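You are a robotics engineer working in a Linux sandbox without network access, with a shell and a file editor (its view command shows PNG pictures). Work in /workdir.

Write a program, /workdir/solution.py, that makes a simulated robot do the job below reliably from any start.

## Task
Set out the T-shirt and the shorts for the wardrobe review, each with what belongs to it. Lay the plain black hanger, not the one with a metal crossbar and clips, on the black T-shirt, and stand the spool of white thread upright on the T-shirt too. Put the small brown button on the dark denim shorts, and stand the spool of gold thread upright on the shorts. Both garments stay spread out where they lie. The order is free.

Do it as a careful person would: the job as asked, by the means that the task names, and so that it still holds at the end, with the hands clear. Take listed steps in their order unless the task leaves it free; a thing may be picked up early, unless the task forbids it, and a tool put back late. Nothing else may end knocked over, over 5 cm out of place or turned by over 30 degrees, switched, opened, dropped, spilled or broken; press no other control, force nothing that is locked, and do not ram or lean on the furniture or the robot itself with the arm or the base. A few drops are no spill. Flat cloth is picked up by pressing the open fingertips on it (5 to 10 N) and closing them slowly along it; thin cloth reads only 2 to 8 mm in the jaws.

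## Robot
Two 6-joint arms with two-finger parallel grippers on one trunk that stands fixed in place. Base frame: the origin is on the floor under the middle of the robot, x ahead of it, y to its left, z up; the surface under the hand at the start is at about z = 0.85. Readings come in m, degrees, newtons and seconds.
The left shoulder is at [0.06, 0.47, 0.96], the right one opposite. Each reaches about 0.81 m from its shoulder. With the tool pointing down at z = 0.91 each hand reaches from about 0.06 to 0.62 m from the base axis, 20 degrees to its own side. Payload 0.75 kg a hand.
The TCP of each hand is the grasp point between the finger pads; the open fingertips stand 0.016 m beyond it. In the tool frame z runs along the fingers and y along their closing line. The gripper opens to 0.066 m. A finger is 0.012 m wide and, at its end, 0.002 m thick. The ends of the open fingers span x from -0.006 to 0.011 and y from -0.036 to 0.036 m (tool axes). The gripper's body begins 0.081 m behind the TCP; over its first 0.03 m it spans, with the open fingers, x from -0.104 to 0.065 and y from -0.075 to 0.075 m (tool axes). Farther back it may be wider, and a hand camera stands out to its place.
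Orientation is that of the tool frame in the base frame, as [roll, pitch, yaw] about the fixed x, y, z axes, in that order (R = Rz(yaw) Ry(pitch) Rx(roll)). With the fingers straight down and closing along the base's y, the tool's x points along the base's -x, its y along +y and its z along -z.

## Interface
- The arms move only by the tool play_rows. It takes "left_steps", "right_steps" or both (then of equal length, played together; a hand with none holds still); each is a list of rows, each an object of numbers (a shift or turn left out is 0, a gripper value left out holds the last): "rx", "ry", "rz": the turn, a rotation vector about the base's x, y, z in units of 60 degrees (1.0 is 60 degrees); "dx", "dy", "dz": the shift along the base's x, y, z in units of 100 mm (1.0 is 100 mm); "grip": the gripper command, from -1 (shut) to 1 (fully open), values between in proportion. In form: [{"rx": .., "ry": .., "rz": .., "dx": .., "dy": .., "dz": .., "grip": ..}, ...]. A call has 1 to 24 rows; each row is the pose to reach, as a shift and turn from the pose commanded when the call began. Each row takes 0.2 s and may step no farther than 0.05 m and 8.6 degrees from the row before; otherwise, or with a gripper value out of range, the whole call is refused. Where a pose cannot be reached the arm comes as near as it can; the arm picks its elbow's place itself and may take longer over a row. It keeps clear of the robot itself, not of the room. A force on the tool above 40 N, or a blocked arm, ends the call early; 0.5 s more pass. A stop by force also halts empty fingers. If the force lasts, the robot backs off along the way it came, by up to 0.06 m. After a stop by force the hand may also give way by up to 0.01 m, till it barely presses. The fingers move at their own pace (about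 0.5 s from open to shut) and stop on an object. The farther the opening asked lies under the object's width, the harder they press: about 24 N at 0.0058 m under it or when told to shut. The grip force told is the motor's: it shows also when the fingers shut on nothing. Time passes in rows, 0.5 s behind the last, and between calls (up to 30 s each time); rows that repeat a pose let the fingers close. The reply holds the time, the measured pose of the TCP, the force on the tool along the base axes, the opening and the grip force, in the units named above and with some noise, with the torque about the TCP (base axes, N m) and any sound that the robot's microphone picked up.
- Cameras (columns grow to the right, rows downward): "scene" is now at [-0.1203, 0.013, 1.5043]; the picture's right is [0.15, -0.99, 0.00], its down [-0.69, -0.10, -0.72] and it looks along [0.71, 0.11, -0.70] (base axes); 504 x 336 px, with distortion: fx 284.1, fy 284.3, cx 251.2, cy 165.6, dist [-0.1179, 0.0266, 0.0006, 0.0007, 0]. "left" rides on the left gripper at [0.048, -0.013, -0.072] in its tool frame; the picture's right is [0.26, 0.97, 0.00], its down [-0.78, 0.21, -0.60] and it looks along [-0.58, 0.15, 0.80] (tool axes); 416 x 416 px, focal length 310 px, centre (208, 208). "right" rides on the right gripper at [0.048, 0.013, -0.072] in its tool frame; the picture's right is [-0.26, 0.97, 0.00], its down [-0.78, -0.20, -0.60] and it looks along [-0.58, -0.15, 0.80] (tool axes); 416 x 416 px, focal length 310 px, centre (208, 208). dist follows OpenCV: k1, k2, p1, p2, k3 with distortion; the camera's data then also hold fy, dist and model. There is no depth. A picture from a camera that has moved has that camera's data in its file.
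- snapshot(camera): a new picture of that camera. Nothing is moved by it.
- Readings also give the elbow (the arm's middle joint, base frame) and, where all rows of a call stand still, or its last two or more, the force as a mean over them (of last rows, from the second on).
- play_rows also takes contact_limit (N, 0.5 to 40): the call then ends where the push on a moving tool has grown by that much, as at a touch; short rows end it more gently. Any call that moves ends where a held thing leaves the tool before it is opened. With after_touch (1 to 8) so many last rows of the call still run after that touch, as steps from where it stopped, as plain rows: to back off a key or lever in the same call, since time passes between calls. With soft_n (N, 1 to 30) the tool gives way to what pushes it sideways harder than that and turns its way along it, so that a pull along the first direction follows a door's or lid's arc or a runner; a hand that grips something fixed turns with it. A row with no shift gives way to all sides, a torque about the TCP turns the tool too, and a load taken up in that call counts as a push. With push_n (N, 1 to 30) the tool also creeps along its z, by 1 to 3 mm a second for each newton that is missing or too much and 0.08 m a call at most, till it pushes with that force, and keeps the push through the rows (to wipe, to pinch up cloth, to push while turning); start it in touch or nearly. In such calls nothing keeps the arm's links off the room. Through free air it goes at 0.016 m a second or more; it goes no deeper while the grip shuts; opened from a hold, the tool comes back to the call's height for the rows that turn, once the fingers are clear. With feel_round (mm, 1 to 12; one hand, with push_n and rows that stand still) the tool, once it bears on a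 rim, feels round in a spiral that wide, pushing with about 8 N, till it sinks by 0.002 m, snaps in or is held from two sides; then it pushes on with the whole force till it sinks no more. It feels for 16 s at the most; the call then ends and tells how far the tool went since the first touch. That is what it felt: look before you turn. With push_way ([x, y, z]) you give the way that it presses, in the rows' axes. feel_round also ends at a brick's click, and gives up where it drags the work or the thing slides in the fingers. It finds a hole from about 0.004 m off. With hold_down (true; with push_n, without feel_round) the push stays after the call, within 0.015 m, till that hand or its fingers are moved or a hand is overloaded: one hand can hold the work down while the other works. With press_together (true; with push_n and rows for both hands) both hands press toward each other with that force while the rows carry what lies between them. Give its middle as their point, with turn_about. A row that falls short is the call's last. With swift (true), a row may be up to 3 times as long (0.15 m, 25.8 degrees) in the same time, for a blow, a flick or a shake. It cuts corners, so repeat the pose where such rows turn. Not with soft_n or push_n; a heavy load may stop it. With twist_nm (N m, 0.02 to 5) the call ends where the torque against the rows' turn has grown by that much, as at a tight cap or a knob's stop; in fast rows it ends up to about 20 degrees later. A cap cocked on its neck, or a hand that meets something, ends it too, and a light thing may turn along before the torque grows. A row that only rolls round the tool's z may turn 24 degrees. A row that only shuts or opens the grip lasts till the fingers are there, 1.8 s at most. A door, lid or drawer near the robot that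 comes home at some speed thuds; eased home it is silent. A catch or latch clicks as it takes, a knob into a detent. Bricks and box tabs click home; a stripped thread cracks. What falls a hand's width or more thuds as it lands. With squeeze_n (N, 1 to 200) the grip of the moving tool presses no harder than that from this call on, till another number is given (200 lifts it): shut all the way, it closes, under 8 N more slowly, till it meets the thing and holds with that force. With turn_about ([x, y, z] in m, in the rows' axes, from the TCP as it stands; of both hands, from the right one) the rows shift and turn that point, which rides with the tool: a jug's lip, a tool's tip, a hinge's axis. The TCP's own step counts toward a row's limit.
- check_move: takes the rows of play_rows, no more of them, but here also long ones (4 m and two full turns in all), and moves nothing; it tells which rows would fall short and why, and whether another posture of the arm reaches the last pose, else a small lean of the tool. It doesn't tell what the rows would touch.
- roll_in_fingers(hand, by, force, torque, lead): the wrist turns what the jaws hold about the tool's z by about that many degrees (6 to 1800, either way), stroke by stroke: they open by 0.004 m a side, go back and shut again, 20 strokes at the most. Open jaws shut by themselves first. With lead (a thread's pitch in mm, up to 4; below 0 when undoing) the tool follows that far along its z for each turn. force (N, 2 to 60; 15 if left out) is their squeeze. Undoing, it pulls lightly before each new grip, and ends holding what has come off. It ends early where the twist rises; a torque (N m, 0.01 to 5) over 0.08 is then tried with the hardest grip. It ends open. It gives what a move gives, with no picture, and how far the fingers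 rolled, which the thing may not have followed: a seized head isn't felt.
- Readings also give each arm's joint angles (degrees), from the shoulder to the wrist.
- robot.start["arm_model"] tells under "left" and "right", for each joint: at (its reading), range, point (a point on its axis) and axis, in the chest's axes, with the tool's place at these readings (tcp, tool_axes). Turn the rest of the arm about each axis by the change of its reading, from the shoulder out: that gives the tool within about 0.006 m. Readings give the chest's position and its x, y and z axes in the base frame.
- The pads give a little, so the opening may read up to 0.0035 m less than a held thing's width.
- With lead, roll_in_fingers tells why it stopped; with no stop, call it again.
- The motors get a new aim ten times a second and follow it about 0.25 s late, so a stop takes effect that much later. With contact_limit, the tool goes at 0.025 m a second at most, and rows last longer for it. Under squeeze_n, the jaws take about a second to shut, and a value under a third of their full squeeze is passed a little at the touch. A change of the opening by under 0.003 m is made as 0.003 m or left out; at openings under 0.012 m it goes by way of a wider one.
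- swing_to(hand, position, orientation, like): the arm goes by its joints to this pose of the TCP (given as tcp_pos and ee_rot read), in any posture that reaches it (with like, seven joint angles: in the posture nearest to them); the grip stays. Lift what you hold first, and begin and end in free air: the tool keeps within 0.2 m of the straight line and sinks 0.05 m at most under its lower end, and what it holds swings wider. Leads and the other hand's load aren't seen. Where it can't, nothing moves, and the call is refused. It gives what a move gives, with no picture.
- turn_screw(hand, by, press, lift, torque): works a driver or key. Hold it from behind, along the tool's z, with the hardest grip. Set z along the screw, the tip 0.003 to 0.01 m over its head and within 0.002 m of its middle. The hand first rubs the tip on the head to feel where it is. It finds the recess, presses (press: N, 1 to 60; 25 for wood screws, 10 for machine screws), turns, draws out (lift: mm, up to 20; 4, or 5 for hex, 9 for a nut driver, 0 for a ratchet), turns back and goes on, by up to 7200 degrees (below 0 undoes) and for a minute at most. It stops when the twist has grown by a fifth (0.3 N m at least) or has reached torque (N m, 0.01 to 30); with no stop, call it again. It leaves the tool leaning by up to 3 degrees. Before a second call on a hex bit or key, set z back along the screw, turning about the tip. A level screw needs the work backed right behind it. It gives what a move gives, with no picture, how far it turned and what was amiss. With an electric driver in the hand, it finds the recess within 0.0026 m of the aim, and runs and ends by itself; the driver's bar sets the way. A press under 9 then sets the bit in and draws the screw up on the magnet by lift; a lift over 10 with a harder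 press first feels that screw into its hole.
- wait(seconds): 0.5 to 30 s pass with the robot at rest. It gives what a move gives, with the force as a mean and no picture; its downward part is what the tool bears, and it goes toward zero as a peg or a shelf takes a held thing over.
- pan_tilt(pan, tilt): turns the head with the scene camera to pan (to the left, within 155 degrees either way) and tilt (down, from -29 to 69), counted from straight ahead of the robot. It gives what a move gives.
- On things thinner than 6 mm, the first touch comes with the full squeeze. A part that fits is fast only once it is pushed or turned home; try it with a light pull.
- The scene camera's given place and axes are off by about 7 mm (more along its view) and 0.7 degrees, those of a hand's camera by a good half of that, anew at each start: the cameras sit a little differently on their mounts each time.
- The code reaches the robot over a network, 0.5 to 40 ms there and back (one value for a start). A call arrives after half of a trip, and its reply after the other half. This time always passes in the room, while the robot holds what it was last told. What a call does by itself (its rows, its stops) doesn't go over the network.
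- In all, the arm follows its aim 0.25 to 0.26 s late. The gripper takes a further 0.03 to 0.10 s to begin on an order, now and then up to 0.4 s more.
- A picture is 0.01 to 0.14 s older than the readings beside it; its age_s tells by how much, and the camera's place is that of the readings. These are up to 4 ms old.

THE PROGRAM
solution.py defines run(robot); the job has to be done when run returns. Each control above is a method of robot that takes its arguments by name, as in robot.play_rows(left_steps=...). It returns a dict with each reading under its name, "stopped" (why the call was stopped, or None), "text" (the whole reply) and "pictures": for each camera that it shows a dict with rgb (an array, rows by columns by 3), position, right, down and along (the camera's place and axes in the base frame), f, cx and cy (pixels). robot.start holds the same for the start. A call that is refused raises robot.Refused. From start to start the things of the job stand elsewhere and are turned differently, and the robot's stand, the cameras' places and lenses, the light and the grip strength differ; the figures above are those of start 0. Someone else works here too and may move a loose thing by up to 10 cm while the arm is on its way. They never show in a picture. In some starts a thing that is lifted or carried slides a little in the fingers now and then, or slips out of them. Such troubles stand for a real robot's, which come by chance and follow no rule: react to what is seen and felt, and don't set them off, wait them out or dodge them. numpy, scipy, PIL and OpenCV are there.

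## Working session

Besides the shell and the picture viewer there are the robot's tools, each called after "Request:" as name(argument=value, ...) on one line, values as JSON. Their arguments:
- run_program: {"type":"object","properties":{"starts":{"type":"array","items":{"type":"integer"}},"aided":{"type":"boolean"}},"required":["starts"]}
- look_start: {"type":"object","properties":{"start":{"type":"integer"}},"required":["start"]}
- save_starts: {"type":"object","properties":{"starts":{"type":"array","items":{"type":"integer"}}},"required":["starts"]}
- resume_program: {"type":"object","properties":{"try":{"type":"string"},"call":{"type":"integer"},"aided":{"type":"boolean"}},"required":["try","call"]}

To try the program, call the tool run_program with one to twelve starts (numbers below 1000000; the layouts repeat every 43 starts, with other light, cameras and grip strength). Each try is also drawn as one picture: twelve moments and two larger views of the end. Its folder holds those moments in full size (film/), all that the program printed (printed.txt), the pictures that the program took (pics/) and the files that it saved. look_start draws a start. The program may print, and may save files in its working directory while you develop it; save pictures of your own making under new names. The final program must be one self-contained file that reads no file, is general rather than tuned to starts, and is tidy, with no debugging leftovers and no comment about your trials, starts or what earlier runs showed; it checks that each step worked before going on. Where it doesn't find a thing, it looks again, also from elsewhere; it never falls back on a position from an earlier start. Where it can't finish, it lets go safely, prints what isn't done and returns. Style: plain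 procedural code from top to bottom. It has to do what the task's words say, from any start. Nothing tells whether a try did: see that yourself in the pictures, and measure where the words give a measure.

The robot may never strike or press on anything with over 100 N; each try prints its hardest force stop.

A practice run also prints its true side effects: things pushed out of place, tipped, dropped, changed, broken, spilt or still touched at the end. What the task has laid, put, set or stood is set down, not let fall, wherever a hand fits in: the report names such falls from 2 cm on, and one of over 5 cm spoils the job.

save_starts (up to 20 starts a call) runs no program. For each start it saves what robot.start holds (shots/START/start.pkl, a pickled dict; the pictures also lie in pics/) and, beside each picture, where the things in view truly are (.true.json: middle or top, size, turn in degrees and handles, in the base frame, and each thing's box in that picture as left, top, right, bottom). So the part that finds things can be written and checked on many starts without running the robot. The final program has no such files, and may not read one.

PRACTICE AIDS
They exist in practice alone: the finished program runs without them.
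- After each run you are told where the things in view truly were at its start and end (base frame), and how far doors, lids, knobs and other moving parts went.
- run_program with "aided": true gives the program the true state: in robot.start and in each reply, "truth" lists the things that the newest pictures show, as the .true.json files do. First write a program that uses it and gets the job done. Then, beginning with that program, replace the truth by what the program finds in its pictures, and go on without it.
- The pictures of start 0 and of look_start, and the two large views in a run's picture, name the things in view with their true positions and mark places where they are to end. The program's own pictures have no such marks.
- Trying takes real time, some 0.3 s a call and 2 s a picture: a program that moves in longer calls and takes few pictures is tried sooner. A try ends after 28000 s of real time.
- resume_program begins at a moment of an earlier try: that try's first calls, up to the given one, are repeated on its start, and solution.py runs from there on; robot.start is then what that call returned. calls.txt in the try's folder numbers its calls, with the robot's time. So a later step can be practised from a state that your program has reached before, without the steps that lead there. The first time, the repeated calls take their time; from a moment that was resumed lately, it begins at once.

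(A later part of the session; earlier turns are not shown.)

```bash
cd /workdir && sed -n 1,420p core.py
```

```text
"""Set out the T-shirt with its hanger and white thread, and the shorts with their button and gold thread.

The head camera maps the table. Each thing is then measured again with a hand's camera, gripped, carried low, set down
on its garment and looked at. A thing that stands too far off is first brought nearer and set down on the bare wood.
Headings and tilts are in degrees; a level is a height above the table.
"""
from contextlib import suppress
from itertools import product
from types import SimpleNamespace

import cv2
import numpy as np
from scipy.ndimage import binary_fill_holes, distance_transform_edt, map_coordinates
from scipy.optimize import minimize
from scipy.spatial.transform import Rotation

TABLE = 0.85
CLOTH = 0.005
UP = np.array([0.0, 0.0, 1.0])

SHOULDER = {"left": np.array([0.06, 0.47, 0.96]), "right": np.array([0.06, -0.47, 0.96])}
OUTWARD = {"left": 1, "right": -1}
EASY_REACH, FULL_REACH = 0.575, 0.598
HAND_LENGTH = 0.2
PARK_HEADING = {"left": 45, "right": 70}
OTHER = {"left": "right", "right": "left"}
TIP = 0.016
OPEN = 0.066
MAX_ROWS = 22
FRICTION_LAG = 0.02
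CAMERA_PLACE = {hand: np.array([0.0484, -0.0128 * side, -0.0723]) for hand, side in OUTWARD.items()}

CELL = 0.004
MAP_X, MAP_Y = np.arange(0.14, 0.96, CELL), np.arange(-1.0, 0.8, CELL)
MAP = np.stack(np.meshgrid(MAP_X, MAP_Y, indexing="ij"), -1)

GARMENT = {"hanger": "T-shirt", "white spool": "T-shirt", "gold spool": "shorts", "button": "shorts"}
NEAR_HAND = {"T-shirt": "right", "shorts": "left"}
RADIUS = {"white spool": 0.013, "gold spool": 0.013, "button": 0.0105}
HEIGHT = {"white spool": 0.042, "gold spool": 0.042, "button": 0.004}
OPENINGS = {"neck": (0.012, 0.02), "bar": (0.003, 0.011), "white spool": (0.018, 0.03), "gold spool": (0.018, 0.03),
            "lying spool": (0.018, 0.05), "button": (0.0155, 0.025)}
CARRY = {"hanger": 0.038, "white spool": 0.028, "gold spool": 0.028, "button": 0.028}
HAIR = {"hanger": 0.007, "white spool": 0.003, "gold spool": 0.003, "button": 0.003}
# Stacked cylinders, far end first: from and to along the axis, radius, and the colours that each may show.
PARTS = {
    "white spool": [(-0.021, -0.018, 0.013, "white"), (-0.018, 0.018, 0.0115, "white"),
                    (0.018, 0.021, 0.013, "white"), (0.021, 0.021, 0.0033, "any")],
    "gold spool": [(-0.021, -0.018, 0.013, "white gold"), (-0.018, 0.018, 0.0115, "gold"),
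                   (0.018, 0.021, 0.013, "white"), (0.021, 0.021, 0.0033, "any")],
    "button": [(-0.002, 0.002, 0.0105, "brown")],
}
# The hanger's centre lines, from the flat block at its neck: x toward the hook, y along the bottom bar.
HANGER_HALF = [(-0.108, 0), (-0.108, 0.201), (-0.085, 0.2095), (-0.066, 0.192), (-0.028, 0.065), (-0.004, 0.03), (0, 0)]
HOOK_LINE = [(0.012, 0), (0.047, 0), (0.072, -0.018), (0.092, -0.02), (0.107, 0), (0.097, 0.02), (0.08, 0.024)]
BAR_RADIUS = 0.004


class Setback(Exception):
    """A step did not work out; the table has to be looked at afresh."""


# ---------------------------------------------------------------- geometry

def unit(vector):
    return vector / np.linalg.norm(vector, axis=-1, keepdims=True)


def wrap(angle):
    return (angle + 180) % 360 - 180


def ramp(value, low, high):
    return np.clip((value - low) / (high - low), 0, 1)


def direction(heading):
    angle = np.radians(heading)
    return np.stack([np.cos(angle), np.sin(angle), np.zeros_like(angle)], -1)


def bearing(vector):
    return np.degrees(np.arctan2(vector[..., 1], vector[..., 0]))


def at_height(place, height):
    return np.insert(np.asarray(place, float)[..., :2], 2, TABLE + height, axis=-1)


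def along_line(corners, spacing=0.006):
    corners = np.array(corners, float)
    return np.vstack([np.linspace(a, b, 1 + int(np.linalg.norm(b - a) / spacing), endpoint=False)
                      for a, b in zip(corners, corners[1:])] + [corners[-1:]])


def placed(points, place, heading):
    """Flat points given in a thing's own axes, in the table's axes; for one pose or for many."""
    ahead, left = direction(heading)[..., None, :2], direction(heading + 90)[..., None, :2]
    return np.asarray(place)[..., None, :2] + points[:, :1] * ahead + points[:, 1:2] * left


def gap(points, others):
    """For each flat point, the distance to the nearest of the others."""
    if not len(others):
        return np.full(points.shape[:-1], np.inf)
    return np.linalg.norm(points[..., None, :2] - others[:, :2], axis=-1).min(-1)


def read_map(values, points):
    """A map's values at flat points; -1 beyond its border."""
    return map_coordinates(values, np.moveaxis((points[..., :2] - MAP[0, 0]) / CELL, -1, 0), order=1, cval=-1.0)


HANGER_FRAME = np.vstack([along_line(HANGER_HALF), along_line(HANGER_HALF) * [1, -1], along_line(HOOK_LINE[:2])])
HANGER_SHAPE = np.vstack([HANGER_FRAME, along_line(HOOK_LINE[1:])])


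def tool_axes(heading, tilt):
    """The fingers close level and across the heading; they point down, swung toward the heading by the tilt."""
    return Rotation.from_euler("yz", [180 - tilt, heading], degrees=True).as_matrix()


def radial(hand, place):
    return bearing(place[..., :2] - SHOULDER[hand][:2])


def distance_from(hand, place):
    return np.linalg.norm(place[..., :2] - SHOULDER[hand][:2], axis=-1)


def reaches(hand, place, heading, tilt, limit=EASY_REACH):
    fingers = np.sin(np.radians(tilt)) * direction(heading) - np.cos(np.radians(tilt)) * UP
    stretch = np.linalg.norm(place - HAND_LENGTH * fingers - SHOULDER[hand], axis=-1)
    return (stretch > 0.18) & (stretch < limit)


def within_reach(hand, place, heading, tilt, limit=EASY_REACH):
    """The place, drawn toward the shoulder as far as the arm needs it."""
    while distance_from(hand, place) > 0.3 and not reaches(hand, place, heading, tilt, limit):
        place = place - 0.001 * direction(radial(hand, place))
    return place


# ---------------------------------------------------------------- moving

def tool_pose(job, hand):
    axes = Rotation.from_euler("xyz", job.now[hand + "_ee_rot"], degrees=True).as_matrix()
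    return np.array(job.now[hand + "_tcp_pos"]), axes


def tool_state(job, hand):
    """The measured place, heading and tilt of a hand."""
    place, axes = tool_pose(job, hand)
    heading = bearing(axes[:, 1]) - 90
    return place, heading, np.degrees(np.arctan2(axes[:, 2] @ direction(heading), -axes[2, 2]))


def make_row(shift=(0, 0, 0), turn=(0, 0, 0)):
    values = np.r_[np.multiply(shift, 10), np.divide(turn, 60)]
    return dict(zip(("dx", "dy", "dz", "rx", "ry", "rz"), map(float, values)))


def play(job, hand, rows):
    """Play rows. The joints' friction alone can trip the force limit, so only a second such stop in a row counts."""
    again = job.now.get("stopped")
    job.now = job.robot.play_rows(**{hand + "_steps": rows})
    job.parked.discard(hand)
    if job.now["stopped"] and (again or "force" not in job.now["stopped"]):
        raise Setback(job.now["stopped"])
    return not job.now["stopped"]


def move(job, hand, goal, heading, tilt, within=0.005, pace=0.03):
    """Go straight to a pose, and correct by the readings for the lag of the soft joints."""
    swing = wrap(heading - radial(hand, goal))
    corrections = 0
    for _ in range(40):
        start, heading0, tilt0 = tool_state(job, hand)
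        axes0 = tool_pose(job, hand)[1]
        swing0 = wrap(heading0 - radial(hand, start))
        distance = np.linalg.norm(goal - start)
        angle = abs(swing - swing0) + abs(tilt - tilt0) + abs(wrap(radial(hand, goal) - radial(hand, start)))
        if (distance < within and angle < 2.5) or corrections == 4:
            break
        count = int(np.ceil(max(distance / pace, angle / (180 * pace))))
        while True:
            shares = np.arange(1, count + 1) / count
            places = start + shares[:, None] * (goal - start)
            turns = Rotation.from_matrix([
                tool_axes(radial(hand, place) + swing0 + share * (swing - swing0), tilt0 + share * (tilt - tilt0))
                @ axes0.T for place, share in zip(places, shares)])
            if count == 1 or np.degrees((turns[1:] * turns[:-1].inv()).magnitude().max()) < 7:
                break
            count += 2
        rows = [make_row(place - start, turn) for place, turn in zip(places, turns.as_rotvec(degrees=True))][:MAX_ROWS]
        play(job, hand, rows + rows[-1:])
        corrections += count <= MAX_ROWS
    if distance > 0.025:
        raise Setback(f"the {hand} hand does not get to its place")


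def shift(job, hand, by, **options):
    place, heading, tilt = tool_state(job, hand)
    move(job, hand, place + by, heading, tilt, **options)


def set_opening(job, hand, width, rows=3):
    """Move the fingers evenly to an opening, and give the opening that they come to."""
    widths = np.linspace(job.now[hand + "_width"], width, rows + 1)[1:]
    grips = np.clip(2 * widths / OPEN - 1, -1, 1)
    while not play(job, hand, [{"grip": float(grip)} for grip in (*grips, grips[-1], grips[-1])]):
        pass
    return job.now[hand + "_width"]


def touch_down(job, hand, goal):
    """Sink in small steps over the goal until the hand no longer follows, which is where it bears.

    Friction stalls the arm too, so the higher above the goal, the longer a stall has to last to count.
    """
    step, heights = 0.002, [tool_pose(job, hand)[0][2]]
    while heights[-1] > goal[2] - 0.02:
        place = tool_pose(job, hand)[0]
        stalled = np.sum(np.array(heights) < place[2] + 0.6 * step) - 1
        if stalled > 14 or len(heights) > 70:
            raise Setback("something is in the way under the hand")
        if place[2] < heights[0] - step and stalled >= max(3, 2 + (place[2] - goal[2]) / step):
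            return
        drift = np.clip(0.4 * (goal - place)[:2], -0.001, 0.001) * (stalled == 0)
        play(job, hand, [make_row([*drift, -step])] * 2)
        heights.append(tool_pose(job, hand)[0][2])
    raise Setback("no surface is felt under the hand")


def ease_down(job, hand, height):
    """Sink to a height in ever smaller steps, so as not to overshoot it, and stop short where the hand bears."""
    left = lowest = tool_pose(job, hand)[0][2] - height
    unmet = -FRICTION_LAG
    while left > 0.001 and unmet < 0.004 + 0.3 * left:
        step = np.clip(0.4 * left, 0.0015, 0.012)
        play(job, hand, [make_row([0, 0, -step * share]) for share in (0.5, 1)])
        left, unmet = tool_pose(job, hand)[0][2] - height, unmet + step
        if left < lowest - 0.0012:
            lowest, unmet = left, 0
    if left > 0.008:
        raise Setback("something is in the way under the hand")


def withdraw(job, hand):
    """Draw a low hand back along its fingers and up, clear of everything on the table, and open it wide."""
    if tool_pose(job, hand)[0][2] < TABLE + 0.075:
        shift(job, hand, 0.06 * unit(UP - tool_pose(job, hand)[1][:, 2]), within=0.015, pace=0.015)
    if job.now[hand + "_width"] < OPEN - 0.003:
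        set_opening(job, hand, OPEN, rows=1)


def unwind(job, hand):
    """Rows that straighten the wrist can wind up the forearm till it sticks; a swing by the joints undoes that."""
    shoulder, *_, roll, bend, _ = job.now[hand + "_joint angles"]
    if bend < 15 and abs(roll) > 30:
        place = tool_pose(job, hand)[0]
        heading = radial(hand, place)
        goal = within_reach(hand, at_height(place, 0.2), heading, 10)
        turn = Rotation.from_matrix(tool_axes(heading, 10)).as_euler("xyz", degrees=True)
        job.now = job.robot.swing_to(hand=hand, position=goal.tolist(), orientation=turn.tolist(),
                                     like=[shoulder, 0, 0, 90, 0, 80, 0])


def travel(job, hand, goal, heading, tilt, within=0.008):
    """Go to a pose over the table, rising first if the way there is long."""
    withdraw(job, hand)
    unwind(job, hand)
    place, heading0, tilt0 = tool_state(job, hand)
    if place[2] < TABLE + 0.11 and np.linalg.norm((goal - place)[:2]) > 0.12:
        move(job, hand, within_reach(hand, at_height(place, 0.15), heading0, tilt0), heading0, tilt0, within=0.025)
    move(job, hand, within_reach(hand, goal, heading, tilt), heading, tilt, within=within)


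def park(job, hand, aside=0):
    """Swing an arm outward, out of the other arm's way and of the head camera's view of the table."""
    if aside or hand not in job.parked:
        heading = OUTWARD[hand] * (PARK_HEADING[hand] + aside)
        travel(job, hand, at_height(SHOULDER[hand] + 0.3 * direction(heading), 0.24), heading, 0, within=0.03)
        job.parked.add(hand)


# ---------------------------------------------------------------- pictures

def project(view, points):
    local = (points - view.position) @ view.axes.T
    depth = np.maximum(local[..., 2], 1e-3)
    x, y = np.clip(local[..., 0] / depth, -9, 9), np.clip(local[..., 1] / depth, -9, 9)
    k1, k2, p1, p2, k3 = view.dist
    r2 = np.minimum(x * x + y * y, 2.5)
    gain = 1 + r2 * (k1 + r2 * (k2 + r2 * k3))
    bent = [x * gain + 2 * p1 * x * y + p2 * (r2 + 2 * x * x), y * gain + p1 * (r2 + 2 * y * y) + 2 * p2 * x * y]
    return np.stack(bent, -1) * view.focal + view.centre


def to_level(view, pixels, height):
    """Where the rays through these pixels meet a level above the table."""
    flat = ((np.reshape(pixels, (-1, 1, 2)) - view.centre) / view.focal).astype(np.float32)
    flat = cv2.undistortPoints(flat, np.eye(3), view.dist).reshape(np.shape(pixels))
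    rays = flat @ view.axes[:2] + view.axes[2]
    return view.position + rays * (TABLE + height - view.position[2]) / np.minimum(rays[..., 2:], -1e-3)


def from_above(view, image, zoom=1):
    """A picture's values laid out on the map of the table; NaN where it does not show the table."""
    pixels = cv2.resize(project(view, at_height(MAP, CLOTH)).astype(np.float32), None, fx=zoom, fy=zoom)
    image = np.where(view.hidden, np.nan, image).astype(np.float32)
    return cv2.remap(image, pixels, None, cv2.INTER_LINEAR, borderValue=np.nan)


def finger_outline(side, width, length):
    """The edge of one finger as its camera sees it, in tool axes: flank, both corners of the tip, other flank."""
    near, far = np.array([0.0053, side * width / 2, TIP]), np.array([-0.0053, side * width / 2, TIP])
    return np.array([near + length * np.array([0.17, side * 0.54, -1]), near,
                     far, far + length * np.array([-0.45, side * 0.15, -1])])


def calibrate(job, hand, view, place, axes):
    """Find where the camera truly sits on the hand from the edges of the open fingers against a light ground."""
    mount = job.mount[hand]
    mount.lit = np.maximum(mount.lit, ramp(view.light, -0.9, -0.35).astype(np.float32))
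    points, normals = [], []
    for side in (-1, 1):
        corners = finger_outline(side, job.now[hand + "_width"], 0.02) @ axes.T + place
        for a, b in zip(corners, corners[1:]):
            du, dv = unit(project(view, b) - project(view, a))
            points.append(np.linspace(a, b, 12)[1:-1])
            normals.append(np.tile([-side * dv, side * du], (10, 1)))
    points, normals = np.array(points), np.array(normals)

    def contrast(offset, image, span):
        pixels = project(view, points - (offset @ axes.T)[..., None, None, :])
        outside, inside = (map_coordinates(image, np.moveaxis(pixels + step * normals, -1, 0)[::-1], order=1)
                           for step in (span, -span))
        return (outside - inside).mean(-1)

    def cost(offset, image, span):
        return 150 * (offset ** 2).sum(-1) - contrast(offset, image, span).mean(-1)

    ticks = np.arange(-0.012, 0.0121, 0.002)
    offsets = np.stack(np.meshgrid(ticks, ticks, 1.8 * ticks), -1).reshape(-1, 3) @ view.axes @ axes
    offset = offsets[cost(offsets, cv2.GaussianBlur(mount.lit, (0, 0), 3), 5).argmin()]
    for blur in (2.5, 1.2):
        offset = minimize(cost, offset, (cv2.GaussianBlur(mount.lit, (0, 0), blur), blur), method="Nelder-Mead",
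                          options={"initial_simplex": offset + 0.001 * np.eye(4, 3), "xatol": 3e-5}).x
    edges = contrast(offset, mount.lit, 3)
    both_seen = min(edges[:3].max(), edges[3:].max()) > 0.6
    if both_seen and edges.mean() > max(mount.quality, 0.5) and np.linalg.norm(offset) < 0.02:
        mount.offset, mount.quality = offset, edges.mean()


def look(job, camera):
    """Take a picture, and sort its pixels by their colour as compared with the table's wood."""
    picture = job.robot.snapshot(camera=camera)["pictures"][camera]
    view = SimpleNamespace(
        camera=camera, position=np.array(picture["position"], float),
        axes=np.array([picture["right"], picture["down"], picture["along"]], float),
        focal=np.array([picture["f"], picture.get("fy", picture["f"])]),
        centre=np.array([picture["cx"], picture["cy"]]), dist=np.array(picture.get("dist", np.zeros(5)), float))
    rgb = cv2.GaussianBlur(picture["rgb"].astype(np.float32), (0, 0), 0.7)
    r, g, b = np.moveaxis(np.log(rgb + 4), 2, 0)
    tones = np.dstack([r - g, g - b, (r + g + b) / 3])
    view.pixels = np.dstack(np.meshgrid(np.arange(r.shape[1]), np.arange(r.shape[0]))).astype(float)
    view.ground = to_level(view, view.pixels, 0)
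    on_table = read_map(job.table, view.ground) > 0
    uncovered = camera != "scene" and read_map(job.cloth, view.ground) < -0.02
    brightest = np.percentile(tones[..., 2], 99)
    bare = on_table & (camera == "scene" or uncovered) & (tones[..., 2] > brightest - 0.6)
    if bare.mean() > 0.12 or camera not in job.wood:
        wood = job.wood[camera] = np.median(tones[bare if bare.any() else tones[..., 2] > brightest - 0.6], axis=0)
    else:
        wood = np.r_[job.wood[camera][:2], brightest - 0.1]
    red, yellow, view.light = np.moveaxis(tones - wood, 2, 0)
    view.warm = warm = red + yellow
    view.colour = {
        "white": ramp(-warm, 0.05, 0.12) * ramp(view.light + 1.5 * warm + 0.45 * uncovered, -1.0, -0.8),
        "gold": ramp(warm, 0.06, 0.18) * ramp(yellow - red, -0.06, 0.02),
        "brown": (ramp(warm - 0.2 * np.maximum(view.light, -1.1), 0.15, 0.33) * ramp(yellow - red, 0.2, 0.1)
                  * ramp(-view.light, 0.2, 0.5)),
        "any": np.ones_like(warm)}
    hidden = np.zeros(warm.shape, np.uint8)
    if camera == "scene":
        for hand in SHOULDER:
            place, axes = tool_pose(job, hand)
            arm = along_line([SHOULDER[hand], job.now[hand + "_elbow"], place - HAND_LENGTH * axes[:, 2], place], 0.02)
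            for point, (u, v) in zip(arm, project(view, arm)):
                depth = (point - view.position) @ view.axes[2]
                if depth > 0.1:
                    cv2.circle(hidden, (int(u), int(v)), int(0.05 * view.focal[0] / depth), 1, -1)
    else:
        place, axes = tool_pose(job, camera)
        view.position = place + axes @ CAMERA_PLACE[camera]
        width = job.now[camera + "_width"]
        if width > OPEN - 0.003 and job.mount[camera].quality < 0.93:
            calibrate(job, camera, view, place, axes)
        view.position = view.position + axes @ job.mount[camera].offset
        for side in (-1, 1):
            corners = finger_outline(side, width, 0.07)
            corners = np.vstack([corners, corners[[3, 0]] + [0, side * 0.1, 0]])
            cv2.fillPoly(hidden, [project(view, corners @ axes.T + place).round().astype(np.int32)], 1)
        hidden = cv2.dilate(hidden, np.ones((5, 5), np.uint8))
        wall = cv2.morphologyEx((view.colour["white"] > 0.5).astype(np.uint8), cv2.MORPH_OPEN, np.ones((5, 171)))
        hidden |= cv2.dilate(wall, np.ones((15, 41), np.uint8)) | ~on_table
    view.hidden = hidden > 0
    return view


# ---------------------------------------------------------------- finding things

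def colour_of(view, names):
    return np.minimum(sum(view.colour[name] for name in names.split()), 1) * ~view.hidden


def own_colour(view, name):
    return colour_of(view, " ".join({word for part in PARTS[name] for word in part[3].split()} - {"any"}))
```

```bash
cd /workdir && sed -n 420,790p core.py
```

```text
def doubt(view, name, place, size):
    """What the colours round a fit take off its score.

    From above, the gold spool looks white but for a gold rim. A patch of floor beside the table looks like gold thread
    without a white end, or like a button that runs on too far.
    """
    disc = np.linalg.norm(view.pixels - project(view, place), axis=-1) < 0.95 * size
    shades = colour_of(view, "white"), colour_of(view, "gold"), view.colour["brown"]
    white, gold, brown = (shade[disc].sum() / (np.pi * size ** 2 / 4) for shade in shades)
    return {"white spool": 1.5 * gold, "gold spool": 0.5 * ramp(-white, -0.08, -0.02),
            "button": 0.5 * ramp(brown, 1.4, 1.8)}[name]


def fit_shape(view, name, centre, axis, rest, sway=8):
    """Fit a spool or button to the picture by its overlap with pixels of the right colours.

    The fit may move the axis by about `sway` degrees; `rest` is the height at which the middle is expected.
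    """
    ray = centre - view.position
    distance = np.linalg.norm(ray)
    size = 2 * RADIUS[name] * view.focal[0] / (ray @ view.axes[2])
    zoom, side = 44 / size, 140 if name != "button" else 90
    corner = project(view, centre) - side / 2 / zoom
    warp = np.c_[zoom * np.eye(2), -zoom * corner]

    def cut_out(image):
        return cv2.warpAffine(image.astype(np.float32), warp, (side, side))

    shown, own = cut_out(~view.hidden), cut_out(own_colour(view, name))
    layers = np.stack([np.zeros_like(own)] + [cut_out(colour_of(view, part[3])) for part in PARTS[name]])
    rows, columns = np.indices(own.shape)
    across = unit(np.cross(ray, view.axes[1]))
    steps = np.array([across * 0.003, unit(np.cross(ray, across)) * 0.003, ray * 0.03])
    lean = unit(np.cross(axis, [0.6, 0.64, 0.48]))
    leans = np.array([lean, np.cross(axis, lean)]) * np.radians(sway)
    slack = 0.001 if view.camera == "scene" else 0.005 + 0.04 * distance
    angles = np.linspace(0, 2 * np.pi, 24, endpoint=False)
    pen = RADIUS[name] / (size * zoom)

    def overlap(middle, pole):
        pole = pole * np.sign(pole @ (view.position - middle))
        spoke = unit(np.cross(pole, across + 0.01 * lean))
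        ring = np.cos(angles)[:, None] * spoke + np.sin(angles)[:, None] * np.cross(pole, spoke)
        rims = np.array([[end * pole + (part[2] - pen) * ring for end in part[:2]] for part in PARTS[name]]) + middle
        outlines = ((project(view, rims) - corner) * zoom * 16).reshape(len(rims), -1, 2).astype(np.int32)
        labels = np.zeros(own.shape, np.uint8)
        for number, outline in enumerate(outlines, 1):
            cv2.fillConvexPoly(labels, cv2.convexHull(outline), number, shift=4)
        inside = labels > 0
        area = max(shown[inside].sum(), 0.5 * inside.sum(), 1)
        around = (cv2.dilate(labels, np.ones((25, 25), np.uint8)) > 0) & ~inside
        return layers[labels, rows, columns].sum() / (area + own[around].sum())

    def unpack(x):
        return centre + np.clip(x[:3], -12, 12) @ steps, unit(axis + x[3:] @ leans)

    def cost(x):
        middle, pole = unpack(x)
        off_level = (middle[2] - TABLE - rest) / slack
        return 0.01 * (off_level ** 2 + x[3:] @ x[3:]) - overlap(middle, pole)

    x = np.zeros(5)
    for step in (1.0, -0.5):
        result = minimize(cost, x, method="Nelder-Mead",
                          options={"initial_simplex": x + step * np.eye(6, 5), "xatol": 0.03, "fatol": 5e-4})
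        x = result.x
    middle, pole = unpack(x)
    upright = name == "button" or abs(pole[2]) > 0.85
    score = -result.fun - doubt(view, name, middle, size)
    return SimpleNamespace(name=name, place=middle, axis=pole, score=score, upright=upright,
                           level=middle[2] - TABLE - (HEIGHT[name] / 2 if upright else RADIUS[name]))


def find_small(view, table, name, near=None, radius=0.13, avoid=(), level=0.0):
    """Find a spool, standing or lying, or the button, on a surface at about this level; None where there is none."""
    half = level + HEIGHT[name] / 2
    ground = to_level(view, view.pixels, half)
    allowed = (read_map(table, ground) > 0.005) & (gap(ground, np.array(avoid)) > 0.03)
    if near is not None:
        allowed &= np.linalg.norm((ground - near)[..., :2], axis=-1) < radius
    if not allowed.any():
        return None
    typical = np.median(ground[allowed], axis=0) if near is None else near
    size = 2 * RADIUS[name] * view.focal[0] / max((typical - view.position) @ view.axes[2], 0.08)
    own = (own_colour(view, name) * allowed).astype(np.float32)
    response = cv2.GaussianBlur(own, (0, 0), 0.35 * size) - 1.5 * cv2.GaussianBlur(own, (0, 0), 1.2 * size)
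    if name == "gold spool":
        gold = cv2.GaussianBlur(view.colour["gold"].astype(np.float32), (0, 0), 0.6 * size)
        response *= ramp(gold, 0.002, 0.012)
    peaks = allowed & (response > 0.12) & (response == cv2.dilate(response, np.ones((int(size) * 2 + 1,) * 2)))
    pixels = view.pixels[peaks][np.argsort(-response[peaks])[:4]]
    fits = [fit_shape(view, name, to_level(view, pixel, half), UP, half) for pixel in pixels]
    if near is not None:
        fits.append(fit_shape(view, name, at_height(near, half), UP, half))
    best = max(fits, key=lambda fit: fit.score, default=None)
    if best and name != "button":
        start = to_level(view, project(view, best.place), level + RADIUS[name])
        lying = max((fit_shape(view, name, start, direction(heading), level + RADIUS[name], 12)
                     for heading in range(0, 180, 45)), key=lambda fit: fit.score)
        best = lying if lying.score > best.score + 0.03 * (view.camera == "scene") else best
    if best and best.score > (0.35 if view.camera == "scene" else 0.7) and abs(best.level) < 0.025:
        return best
    return None


def thin_lines(view):
    """A map of what stands out from its surroundings and is no wider than a hanger's bar."""
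    light = from_above(view, view.light, zoom=4)
    nearest = distance_transform_edt(np.isnan(light), return_distances=False, return_indices=True)
    grey = np.clip(50 * np.nan_to_num(light[tuple(nearest)]) + 190, 0, 255).astype(np.uint8)
    lines = np.sqrt(ramp(cv2.absdiff(grey, cv2.medianBlur(grey, 45)) / 50, 0.08, 0.8))
    return cv2.resize(np.where(np.isnan(light), np.nan, lines), MAP.shape[1::-1], interpolation=cv2.INTER_AREA)


def find_hanger(lines, eye, near=None):
    """Match the plain hanger's closed frame to a map of the thin lines that are seen from `eye`.

    From close by too little of it shows to tell its heading and level, so these are kept from the earlier sighting.
    """
    shown = np.isfinite(lines)
    lines = cv2.GaussianBlur(np.nan_to_num(lines), (0, 0), 1.0)
    allowed, headings, level = True, np.arange(0, 360, 3), 0
    if near is not None:
        allowed, level = np.linalg.norm(MAP - near.place[:2], axis=-1) < 0.13, near.level
        headings = near.heading + np.arange(-30, 31, 3) if eye[2] > near.place[2] + 0.16 else [near.heading]
    best, span = (-1.0, None), int(0.24 / CELL)
    for heading in headings:
        stencil = np.zeros((2 * span + 1,) * 2, np.float32)
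        np.add.at(stencil, tuple((placed(HANGER_FRAME, (0, 0), heading) / CELL + span).round().astype(int).T), 1)
        votes = cv2.filter2D(lines, -1, stencil, borderType=cv2.BORDER_CONSTANT) * allowed
        if votes.max() > best[0]:
            best = votes.max(), np.r_[MAP.reshape(-1, 2)[votes.argmax()], heading, level, 0, 0]

    def on_map(x):
        """The frame at a place and heading, raised and leaned a little for the camera's errors, as mapped."""
        points = placed(HANGER_FRAME, x[:2], x[2])
        height = TABLE + BAR_RADIUS + x[3] + HANGER_FRAME @ x[4:]
        return eye[:2] + (points - eye[:2]) * ((TABLE + CLOTH - eye[2]) / (height - eye[2]))[:, None]

    x = first = best[1]
    seen = read_map(shown.astype(float), on_map(x)) > 0.9
    if seen.sum() < 15:
        return None
    slack = np.array([1, 1, 1, 0.0003, 0.04, 0.04] if len(headings) == 1 else
                     [1, 1, 20, 0.003, 0.08, 0.08] if eye[2] < TABLE + 0.5 else [1, 1, 20, 0.0003, 0.008, 0.008])
    for blur in (2.0, 0.3):
        image = cv2.GaussianBlur(lines, (0, 0), blur) * np.hypot(blur, 1.2)
        simplex = x + np.eye(7, 6) * np.minimum(0.4 * slack, [0.004, 0.004, 1.5, 1, 1, 1])
        x = minimize(lambda x: 0.01 * np.sum(((x - first) / slack) ** 2) - read_map(image, on_map(x)[seen]).mean(), x,
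                     method="Nelder-Mead", options={"initial_simplex": simplex, "xatol": 0.01, "fatol": 1e-4}).x
    found, bar = seen & (read_map(lines, on_map(x)) > 0.2), HANGER_FRAME[:, 0] == HANGER_FRAME[0, 0]
    if (found & ~bar).sum() < 13 or found.sum() < 0.55 * seen.sum() or (near is None and (found & bar).sum() < 12):
        return None
    return SimpleNamespace(name="hanger", place=at_height(x, BAR_RADIUS + x[3]), heading=x[2], upright=True,
                           level=x[3], score=found.sum() / seen.sum())


def depth_inside(mask):
    """The distance to a mask's edge: positive within it, negative outside."""
    return CELL * (distance_transform_edt(np.pad(mask, 1))[1:-1, 1:-1] - distance_transform_edt(~mask))


def find_garments(light, warm):
    """The T-shirt and the shorts are the two large dark sheets; the denim is the bluer one."""
    dark = cv2.morphologyEx((light < -0.7).astype(np.uint8), cv2.MORPH_OPEN, np.ones((7, 7), np.uint8))
    count, labels = cv2.connectedComponents(dark)
    sheets = [binary_fill_holes(labels == number) for number in range(1, count)]
    sheets = sorted((sheet for sheet in sheets if sheet.sum() * CELL ** 2 > 0.08), key=np.sum)[-2:]
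    if len(sheets) < 2:
        return {}
    sheets.sort(key=lambda sheet: np.nanmedian(warm[sheet]))
    return {name: SimpleNamespace(inside=depth_inside(sheet), middle=MAP[sheet].mean(0))
            for name, sheet in zip(("shorts", "T-shirt"), sheets)}


def disturbed(before, after):
    """The garments that no longer cover the table where they did."""
    return [name for name, garment in before.items() if np.mean(after[name].inside[garment.inside > 0.03] > 0) < 0.9]


def find_table(light, warm, known):
    """The table's top is the outline round the largest stretch of light wood and what is known to be part of it."""
    top = ((light > -0.4) & (abs(warm) < 0.12)) | known
    _, labels, stats, _ = cv2.connectedComponentsWithStats(
        cv2.morphologyEx(top.astype(np.uint8), cv2.MORPH_OPEN, np.ones((7, 7), np.uint8)))
    largest = labels == 1 + stats[1:, cv2.CC_STAT_AREA].argmax()
    hull = cv2.convexHull(cv2.findNonZero(largest.astype(np.uint8)))
    return depth_inside(cv2.fillConvexPoly(np.zeros(top.shape, np.uint8), hull, 1) > 0)


def merged(views, mapping):
    """Two views' maps as one, each place taken from the view that shows it nearer to its middle."""
    off_centre = [from_above(view, np.linalg.norm(view.pixels - view.centre, axis=-1)) for view in views]
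    return np.where(np.less(*np.nan_to_num(off_centre, nan=1e6)), *map(mapping, views))


def survey(job, variant=0):
    """Map the garments with the head camera and give the things that it finds. Variants look from other poses."""
    aside, tilt, pans = ((0, 48, (20, -22)), (15, 42, (-11, 10)), (-15, 54, (28, -31)))[variant % 3]
    for hand in SHOULDER:
        park(job, hand, aside)
    views = []
    for pan in pans:
        job.now = job.robot.pan_tilt(pan=pan, tilt=tilt)
        views.append(look(job, "scene"))
    light, warm = merged(views, lambda view: [from_above(view, view.light), from_above(view, view.warm)])
    garments = find_garments(light, warm)
    known = job.table > 0 if job.garments else False
    if garments and (not job.garments or disturbed(job.garments, garments)):
        job.garments, job.cloth = garments, np.maximum(*(garment.inside for garment in garments.values()))
    if not job.garments:
        return {}
    job.table = find_table(light, warm, known | (job.cloth > -0.008))
    for view in views:
        view.hidden |= read_map(job.table, view.ground) <= 0
    lines = merged(views, thin_lines)
    things = {"hanger": find_hanger(lines, views[0].position)}
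    for name in ("gold spool", "white spool", "button"):
        avoid = [things["gold spool"].place] if things.get("gold spool") else []
        fits = [find_small(view, job.table, name, avoid=avoid) for view in views]
        things[name] = max(filter(None, fits), key=lambda fit: fit.score, default=None)
    return {name: thing for name, thing in things.items() if thing}


# ---------------------------------------------------------------- planning

def outline(thing):
    """Flat points that cover a thing where it lies."""
    if thing.name == "hanger":
        return placed(HANGER_SHAPE, thing.place, thing.heading)
    return thing.place[None, :2]


def obstacles(job, name, tall=False):
    """Flat points that cover the other things, or only those of them that a carried thing would not pass over."""
    others = [thing for thing in job.things.values() if thing.name != name and (not tall or "spool" in thing.name)]
    return np.vstack([np.empty((0, 2))] + [outline(thing) for thing in others])


def hand_outline(tilt):
    """Flat points under the low parts of a hand, x along its heading."""
    behind = np.linspace(0, 0.14 * np.sign(tilt) * ramp(abs(tilt), 15, 45), 5)
    return np.array([(-back, side * (0.03 + 0.25 * abs(back))) for back in behind for side in (-1, 0, 1)])


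def lowest_tilt(hand, place, heading, most=62):
    """The least tilt at which a hand reaches a place, with a bent elbow if that can be had; None if it is too far."""
    options = [(tilt, EASY_REACH) for tilt in sorted(range(-20, most - 5, 2), key=abs)]
    options += [(most - 6, 0.58), (most - 4, 0.585), (most - 2, 0.59), (most, FULL_REACH)]
    return next((tilt for tilt, limit in options if reaches(hand, place, heading, tilt, limit)), None)


def choose_hand(thing):
    """The hand beside the thing's garment, unless the other one has to bring the thing nearer first."""
    hand = NEAR_HAND[GARMENT[thing.name]]
    if thing.name == "hanger" and neck_in_reach(thing):
        return hand
    place = bar_middle(thing) if thing.name == "hanger" else thing.place
    limit = 0.62 if thing.name == "hanger" else 0.735 if is_tall(thing) else 0.66
    far, other = distance_from(hand, place), distance_from(OTHER[hand], place)
    return OTHER[hand] if far > limit and other < far - 0.015 * (far < 0.765) else hand


def grip_point(hand, thing, heading, tilt):
    """Where the TCP goes: above the middle of a spool, and with the fingertips at the table for the button."""
    if thing.name == "button":
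        return thing.place + (tip_drop(tilt) - HEIGHT["button"] / 2) * UP
    if thing.upright:
        place = thing.place + np.interp(tilt, [44, 56, 62, 68], [0.009, 0.013, 0.013, 0.016]) * UP
        return within_reach(hand, place, heading, tilt, FULL_REACH + 0.001)
    return thing.place + (tip_drop(tilt) - 0.008) * UP + 0.006 * direction(heading) * (tilt < -25)


def tip_drop(tilt):
    """How far the lowest corner of the fingertips lies under the TCP."""
    return TIP * np.cos(np.radians(tilt)) + 0.005 * abs(np.sin(np.radians(tilt)))


def choose_grip(job, hand, thing):
    """The heading and tilt at which the hand reaches a small thing with its fingers clear of cloth and other things."""
    toward = radial(hand, thing.place)
    options = []
    for swing in range(-80, 81, 10):
        heading = toward + swing
        tilt = lowest_tilt(hand, thing.place + 0.012 * UP, heading, 62 if is_tall(thing) else 52)
        if tilt is None:
            continue
        cost = abs(swing) / 100 + abs(tilt) / 10 + 3 * crowding(job, thing, heading, tilt)
        if thing.name == "button":
            tips = np.array([(x, y) for x in (-0.008, 0.008) for y in (-0.026, -0.018, 0.018, 0.026)])
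            cost += 6 * share_on_cloth(thing.view, placed(tips, thing.place, heading), thing.place[2])
        elif not thing.upright:
            askew = abs(axis_from(thing, heading))
            cost += min(askew, 100 - askew) / 10
        options.append((cost, heading, tilt))
    if not options and distance_from(hand, thing.place) > FULL_REACH + HAND_LENGTH + TIP:
        raise Setback(f"the {thing.name} is out of reach")
    return min(options)[1:] if options else (toward, 68 if is_tall(thing) else 56)


def is_tall(thing):
    return "spool" in thing.name and thing.upright


def crowding(job, thing, heading, tilt):
    """From 0 to 1, how near the other things come to a hand that takes this one."""
    return ramp(-gap(placed(hand_outline(tilt), thing.place, heading), obstacles(job, thing.name)).min(), -0.03, 0)


def axis_from(thing, heading):
    """The angle from a heading to the axis of a lying spool, between -90 and 90 degrees."""
    return wrap(2 * (bearing(thing.axis) - heading)) / 2


def share_on_cloth(view, points, level):
    pixels = project(view, np.c_[points, np.full(len(points), level)])
    return np.mean(map_coordinates(view.light, pixels.T[::-1], order=1) < -0.7)


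def choose_spot(job, ground, toward, turns):
    """The pose (x, y, swing) within reach at which the load lies best: on good ground, near a place, and with the
    other things clear of it and of the hand.

    The swing is the hand's heading as counted from the line out of its shoulder; it may change by one of the turns.
    """
    load, others = job.load, obstacles(job, job.load.thing.name)
    options = []
    for turn in turns:
        spots = MAP[::3, ::3].reshape(-1, 2)
        headings = radial(load.hand, spots) + load.swing + turn
        near = reaches(load.hand, at_height(spots, 0.053), headings, load.tilt)
        drawn = -0.2 * np.linalg.norm(placed(load.middle, spots, headings)[:, 0] - toward[:2], axis=-1)
        best = np.argsort(-read_map(ground, spots) - drawn - 9 * near)[:1200]
        spots, headings = spots[best], headings[best]
        worth = read_map(ground, placed(load.shape, spots, headings)).min(-1) + drawn[best]
        room = gap(placed(np.vstack([load.shape, hand_outline(load.tilt)]), spots, headings), others).min(-1)
        score = worth + 2 * np.minimum(room, 0.08) - abs(turn) / 5000
        options.append((score.max(), *spots[score.argmax()], load.swing + turn))
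    return np.array(max(options)[1:])


def on_garment(job, name):
    """How good a ground each place is for a thing, and the place to aim for: well inside its garment."""
    garment = job.garments[GARMENT[name]]
    return np.minimum(garment.inside, 0.09), garment.middle


def on_wood(job, margin=0.07):
    """How good a ground each place is for setting a thing down meanwhile: bare wood, off the table's edge."""
    return 2 * np.minimum(np.minimum(-job.cloth, job.table - 0.05), margin)


def plan_way(job, goal):
    """Poses (x, y, swing) from here to the goal by way of one corner, which keep the load and hand off the spools."""
    load, start = job.load, tool_pose(job, job.load.hand)[0]
    ends, shape = np.array([[*start[:2], load.swing], goal]), np.vstack([load.shape, hand_outline(load.tilt)])
    others, ticks = obstacles(job, load.thing.name, tall=True), np.arange(-0.18, 0.181, 0.03)
    options = []
    for dx, dy, turn in product(ticks, ticks, (0, -15, 15, -30, 30) if load.thing.name == "hanger" else (0,)):
        corner = ends.mean(0) + [dx, dy, turn]
        poses = np.vstack([np.linspace(ends[0], corner, 10), np.linspace(corner, ends[1], 10)])
        headings = radial(load.hand, poses) + poses[:, 2]
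        room = np.minimum(gap(placed(shape, poses, headings), others).min(-1), read_map(job.table, poses))
        length = np.linalg.norm(np.diff(poses, axis=0) * [1, 1, 0.002], axis=-1).sum()
        cost = length + 3 * np.sum(ramp(-room, -0.07, 0) ** 2) + 0.01 * np.hypot(dx, dy)
        cost += 10 * (not reaches(load.hand, at_height(corner, start[2] - TABLE), headings[10], load.tilt, FULL_REACH))
        options.append((cost, *corner))
    corners = np.array([ends[0], min(options)[1:], ends[1]])
    return np.vstack([np.linspace(a, b, 2 + int(np.linalg.norm((b - a) * [1, 1, 0.003]) / 0.09))[1:]
```

```bash
cd /workdir && sed -n 790,1117p core.py
```

```text
    return np.vstack([np.linspace(a, b, 2 + int(np.linalg.norm((b - a) * [1, 1, 0.003]) / 0.09))[1:]
                      for a, b in zip(corners, corners[1:])])


def along_bar(hand, hanger):
    """The heading along the hanger's bar that leads away from the hand's shoulder."""
    return min((hanger.heading + 90, hanger.heading - 90), key=lambda h: abs(wrap(h - radial(hand, hanger.place))))


def bar_middle(hanger):
    return hanger.place + HANGER_HALF[0][0] * direction(hanger.heading)


def neck_in_reach(hanger):
    """Whether the hand beside the T-shirt can take the neck; one that leans far gets too little of it."""
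    hand = NEAR_HAND["T-shirt"]
    return reaches(hand, hanger.place + 0.04 * UP, along_bar(hand, hanger), 28)


def hanger_grip(hand, hanger, part):
    """The hand's place, heading and tilt for the flat neck beside the hook's stem, or for the middle of the bar."""
    place, heading = hanger.place if part == "neck" else bar_middle(hanger), along_bar(hand, hanger)
    tilt = lowest_tilt(hand, place + 0.04 * UP, heading, 46)
    if tilt is None:
        raise Setback("the hanger is out of reach")
    beside = 0.0125 + 0.009 * np.sin(np.radians(tilt)) if part == "neck" else -0.011
    return place - beside * direction(heading) + (tip_drop(tilt) - BAR_RADIUS) * UP, heading, tilt


# ---------------------------------------------------------------- looking with the hands

def aim(job, hand, place, heading, tilt, distance):
    """Bring a place into the hand camera's view, at a distance along the fingers."""
    park(job, OTHER[hand])
    travel(job, hand, place - tool_axes(heading, tilt) @ [-0.19 * distance, 0, distance], heading, tilt)


def measure(job, hand, name, near, radius=0.13):
    """Find a thing near an earlier sighting in a new picture of a hand's camera; the result holds that view."""
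    view = look(job, hand)
    if name == "hanger":
        found = find_hanger(thin_lines(view), view.position, near if radius <= 0.13 else None)
    else:
        avoid = [other.place for other in job.things.values() if "spool" in other.name and other.name != name]
        found = find_small(view, job.table, name, near.place, radius, avoid, near.level)
    if found:
        found.view = view
    return found


def measure_again(job, hand, thing, tolerance, needed=True):
    """Measure a thing from nearer by; it has to be about where it was."""
    closer = measure(job, hand, thing.name, thing)
    if needed and not closer:
        raise Setback(f"the {thing.name} is not seen where it was")
    closer = job.things[thing.name] = closer or thing
    if closer.upright != thing.upright or np.linalg.norm(outline(closer) - outline(thing), axis=-1).max() > tolerance:
        raise Setback(f"the {thing.name} is not where it was")
    return closer


def sightings(job, name):
    """Where a thing may be: as last known, as the head camera sees it, as the hand cameras see it from on high."""
    if name in job.things:
        yield job.things[name]
    for variant in (1, 2):
        yield survey(job, variant).get(name)
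    for y, x in product(np.arange(0.55, -0.8, -0.26), (0.33, 0.62)):
        hand, near = "left" if y > 0 else "right", SimpleNamespace(place=at_height((x, y), 0), level=0)
        aim(job, hand, near.place, radial(hand, near.place), 15, 0.24)
        yield measure(job, hand, name, near, radius=0.22)


def look_closely(job, guess):
    """Measure a thing from near by with the camera of the hand that would take it."""
    hand = choose_hand(guess)
    if guess.name == "hanger":
        heading = along_bar(hand, guess)
        aim(job, hand, guess.place - 0.05 * direction(guess.heading) - 0.09 * direction(heading), heading, 5, 0.17)
    else:
        heading = radial(hand, guess.place)
        tilt = lowest_tilt(hand, guess.place, heading)
        aim(job, hand, guess.place, heading, 40 if tilt is None else min(tilt, 40), 0.13)
    return measure(job, hand, guess.name, guess)


def inspect(job, name):
    """Find a thing and measure it; None if it is found nowhere."""
    for guess in filter(None, sightings(job, name)):
        found = look_closely(job, guess)
        if found and choose_hand(found) != found.view.camera and not in_place(job, found):
            found = look_closely(job, found)
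        if found:
            job.things[name] = found
            return found
    return None


def in_place(job, thing):
    """Whether a thing lies or stands as it should, with all of it on its garment."""
    inside = read_map(job.garments[GARMENT[thing.name]].inside, outline(thing)).min()
    if thing.name == "button" and -0.02 < inside < 0.05 and hasattr(thing, "view"):
        ring = np.array([0.026 * direction(heading)[:2] for heading in range(0, 360, 20)])
        return share_on_cloth(thing.view, ring + thing.place[:2], thing.place[2]) == 1
    return thing.upright and inside > (0.015 if thing.name == "hanger" else 0.05)


# ---------------------------------------------------------------- handling

def reach_table(job, hand, goal, opening):
    """Bring the narrowed fingertips down to the table, and give its level as felt. They stay just over cloth."""
    set_opening(job, hand, opening)
    touch_down(job, hand, goal)
    place, _, tilt = tool_state(job, hand)
    if over_cloth(job, goal):
        shift(job, hand, 0.012 * UP, pace=0.01)
        ease_down(job, hand, place[2] + 0.003)
    return place[2] - tip_drop(tilt) - TABLE


def close_on(job, hand, thing, part):
    """Shut the fingers, and check by the opening that they hold the thing."""
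    opening = set_opening(job, hand, 0, rows=6)
    least, most = OPENINGS[part]
    if not least < opening < most:
        set_opening(job, hand, min(opening + 0.016, OPEN), rows=6)
        raise Setback(f"the {thing.name} is not in the fingers")
    place, heading, tilt = tool_state(job, hand)
    job.load = SimpleNamespace(
        hand=hand, thing=thing, opening=opening, place=place, heading=heading, tilt=tilt,
        swing=wrap(heading - radial(hand, place)), level=place[2] - CLOTH * over_cloth(job, place),
        middle=placed((thing.place - place)[None], (0, 0), -heading),
        shape=placed(outline(thing)[::3] - place[:2], (0, 0), -heading))


def over_cloth(job, place, margin=0.0):
    return read_map(job.cloth, place[None])[0] > -margin


def carry(job, ground, toward, turns=(0,)):
    """Lift the load just clear of the table, and take it over the best place for it."""
    load = job.load
    height = load.level + CARRY[load.thing.name] - TABLE
    raised = within_reach(load.hand, at_height(load.place, height), load.heading, load.tilt)
    move(job, load.hand, raised, load.heading, load.tilt, within=0.006, pace=0.015)
    for pose in plan_way(job, choose_spot(job, ground, toward, turns)):
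        heading = radial(load.hand, pose) + pose[2]
        move(job, load.hand, at_height(pose, height), heading, load.tilt, within=0.012, pace=0.02)
        if job.now[load.hand + "_width"] < 0.7 * load.opening:
            raise Setback(f"the {load.thing.name} has slipped")


def holding(job):
    return job.load and job.now[job.load.hand + "_width"] > 0.002


def release(job):
    """Open the fingers a little, and note where that leaves the load."""
    load, held = job.load, holding(job)
    place, heading, _ = tool_state(job, load.hand)
    load.thing.place = np.r_[placed(load.middle, place, heading)[0], load.thing.place[2]]
    if load.thing.name == "hanger":
        load.thing.heading += heading - load.heading
    job.load = None
    if held:
        set_opening(job, load.hand, min(load.opening + 0.016, OPEN), rows=6)


def set_down(job):
    """Lower the load and let go: on wood where it is felt to bear, on cloth at its level, as pressing would ruck it."""
    load, place = job.load, tool_pose(job, job.load.hand)[0]
    if over_cloth(job, place, 0.03):
        ease_down(job, load.hand, load.level + CLOTH + HAIR[load.thing.name] + 0.00012 * abs(load.tilt))
    else:
        touch_down(job, load.hand, np.r_[place[:2], load.level])
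    release(job)


def deliver(job, direct):
    """Set the load down on its garment, or else on the wood where the hand beside that garment reaches it easily."""
    thing = job.load.thing
    near_hand = NEAR_HAND[GARMENT[thing.name]]
    if direct and job.load.hand == near_hand:
        carry(job, *on_garment(job, thing.name))
    else:
        carry(job, on_wood(job), SHOULDER[near_hand] + 0.59 * direction(radial(near_hand, thing.place)))
    set_down(job)


def pick_small(job, hand, thing, heading, tilt):
    """Close in on a spool or the button, measuring it again with the fingertips still above it, and grip it."""
    distance = np.interp(tilt, [20, 52], [0.06, 0.075]) if is_tall(thing) else 0.05
    aim(job, hand, thing.place, heading, min(tilt, 52), distance)
    thing = measure_again(job, hand, thing, 0.03)
    hover = 0.01 * UP * (thing.name == "button")
    move(job, hand, grip_point(hand, thing, heading, tilt) + hover, heading, tilt, within=0.003, pace=0.015)
    if tilt <= 30:
        thing = measure_again(job, hand, thing, 0.014, needed=False)
        move(job, hand, grip_point(hand, thing, heading, tilt) + hover, heading, tilt, within=0.003, pace=0.015)
    if thing.name == "button":
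        reach_table(job, hand, grip_point(hand, thing, heading, tilt), 0.036)
    close_on(job, hand, thing, thing.name if thing.upright else "lying spool")


def move_small(job, thing):
    """Move a standing spool or the button. A hand that leans far is unsure of its height, so it keeps off the cloth."""
    heading, tilt = choose_grip(job, thing.view.camera, thing)
    pick_small(job, thing.view.camera, thing, heading, tilt)
    deliver(job, direct=tilt <= 30)


def move_hanger(job, hanger):
    """Lay the hanger on the T-shirt by its neck; the round bar would roll in the grip, and only serves to fetch it.

    At the neck the fingertips come down well short of the hook's stem, and then slide up to it.
    """
    hand, near_hand = hanger.view.camera, NEAR_HAND["T-shirt"]
    part = "neck" if hand == near_hand and neck_in_reach(hanger) else "bar"
    aim(job, hand, *hanger_grip(hand, hanger, part), 0.05)
    hanger = measure_again(job, hand, hanger, 0.035)
    place, heading, tilt = hanger_grip(hand, hanger, part)
    short = place - 0.011 * direction(heading)
    move(job, hand, short + 0.014 * UP, heading, tilt, within=0.003, pace=0.015)
    hanger.level = reach_table(job, hand, short, 0.046)
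    if part == "neck":
        hanger = measure_again(job, hand, hanger, 0.015, needed=False)
        place = np.r_[hanger_grip(hand, hanger, part)[0][:2], tool_pose(job, hand)[0][2]]
        move(job, hand, place, heading, tilt, within=0.002, pace=0.005)
    close_on(job, hand, hanger, part)
    if part == "neck":
        carry(job, *on_garment(job, "hanger"), turns=range(-60, 61, 10))
    else:
        nearer = SHOULDER[near_hand] + 0.5 * direction(radial(near_hand, hanger.place))
        carry(job, on_wood(job, 0.02), nearer, turns=range(-40, 41, 10))
    set_down(job)


def stand_up(job, spool):
    """Grip a lying spool with the hand leaning back, and tip the hand forward by a right angle.

    For that it has to lie on the wood, near the shoulder and pointing at it; if it does not, it is laid so instead.
    """
    hand = spool.view.camera
    swing = axis_from(spool, radial(hand, spool.place))
    heading = radial(hand, spool.place) + swing
    if (abs(swing) < 30 and reaches(hand, spool.place, heading, -35) and not over_cloth(job, spool.place, 0.02)
            and not crowding(job, spool, heading, -35)):
        pick_small(job, hand, spool, heading, -35)
        for tilt in (-35, 55):
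            move(job, hand, at_height(spool.place, 0.06), heading, tilt, within=0.01, pace=0.015)
        job.load.tilt, job.load.level = 55, job.load.level + 0.012
        carry(job, on_wood(job), spool.place)
    else:
        heading, tilt = choose_grip(job, hand, spool)
        pick_small(job, hand, spool, heading, tilt)
        if tilt > 30:
            return deliver(job, direct=False)
        by_ends = job.load.opening > 0.036
        ground = on_wood(job) - (distance_from(hand, MAP) > 0.43)
        carry(job, ground, SHOULDER[hand] + 0.42 * direction(-48 * OUTWARD[hand]),
              turns=[by_ends * np.copysign(80, job.load.swing) - job.load.swing])
    set_down(job)


def recover(job):
    """After a setback, set down what is still held and draw the hands clear."""
    with suppress(Setback, job.robot.Refused):
        if holding(job):
            set_down(job)
    with suppress(Setback, job.robot.Refused):
        if job.load:
            release(job)
    for hand in SHOULDER:
        with suppress(Setback, job.robot.Refused):
            withdraw(job, hand)


def set_out(job, name):
    """Look at a thing and take the next step with it, until it is seen in place. Tell whether it came to that."""
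    for _ in range(10):
        try:
            thing = inspect(job, name)
            if not thing:
                print(f"The {name} is not found.")
                return False
            if in_place(job, thing):
                return True
            job.handled = True
            if name == "hanger":
                move_hanger(job, thing)
            elif thing.upright:
                move_small(job, thing)
            else:
                stand_up(job, thing)
        except (Setback, job.robot.Refused) as reason:
            print(f"Setback with the {name}: {reason}")
            recover(job)
    return False


def run(robot):
    """Go over the things in rounds, until a round finds all of them in place without having to touch one."""
    job = SimpleNamespace(
        robot=robot, now=robot.start, wood={}, table=np.ones(MAP.shape[:2]), cloth=-np.ones(MAP.shape[:2]),
        garments={}, things={}, load=None, parked=set(), handled=False,
        mount={hand: SimpleNamespace(lit=0, offset=np.zeros(3), quality=0) for hand in SHOULDER})
    for hand in SHOULDER:
        look(job, hand)
    undone, spread = list(GARMENT), {}
    for attempt in range(4):
        job.handled = False
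        try:
            seen = survey(job, 0 if job.garments else attempt)
            if job.garments:
                spread, job.things = spread or job.garments, {**seen, **job.things}
                doubtful = [name for name in GARMENT
                            if not (name in seen and in_place(job, seen[name]) and in_place(job, job.things[name]))]
                undone = [name for name in doubtful if not set_out(job, name)]
            for hand in SHOULDER:
                park(job, hand)
        except (Setback, robot.Refused) as reason:
            print("Setback:", reason)
            recover(job)
        if not undone and not job.handled:
            break
    faults = [f"the {name} is not seen to be on the {GARMENT[name]}" for name in undone]
    faults += [f"the {name} did not stay spread out" for name in disturbed(spread, job.garments)]
    print("Not done: " + "; ".join(faults) + "." if faults else "Done.")
```

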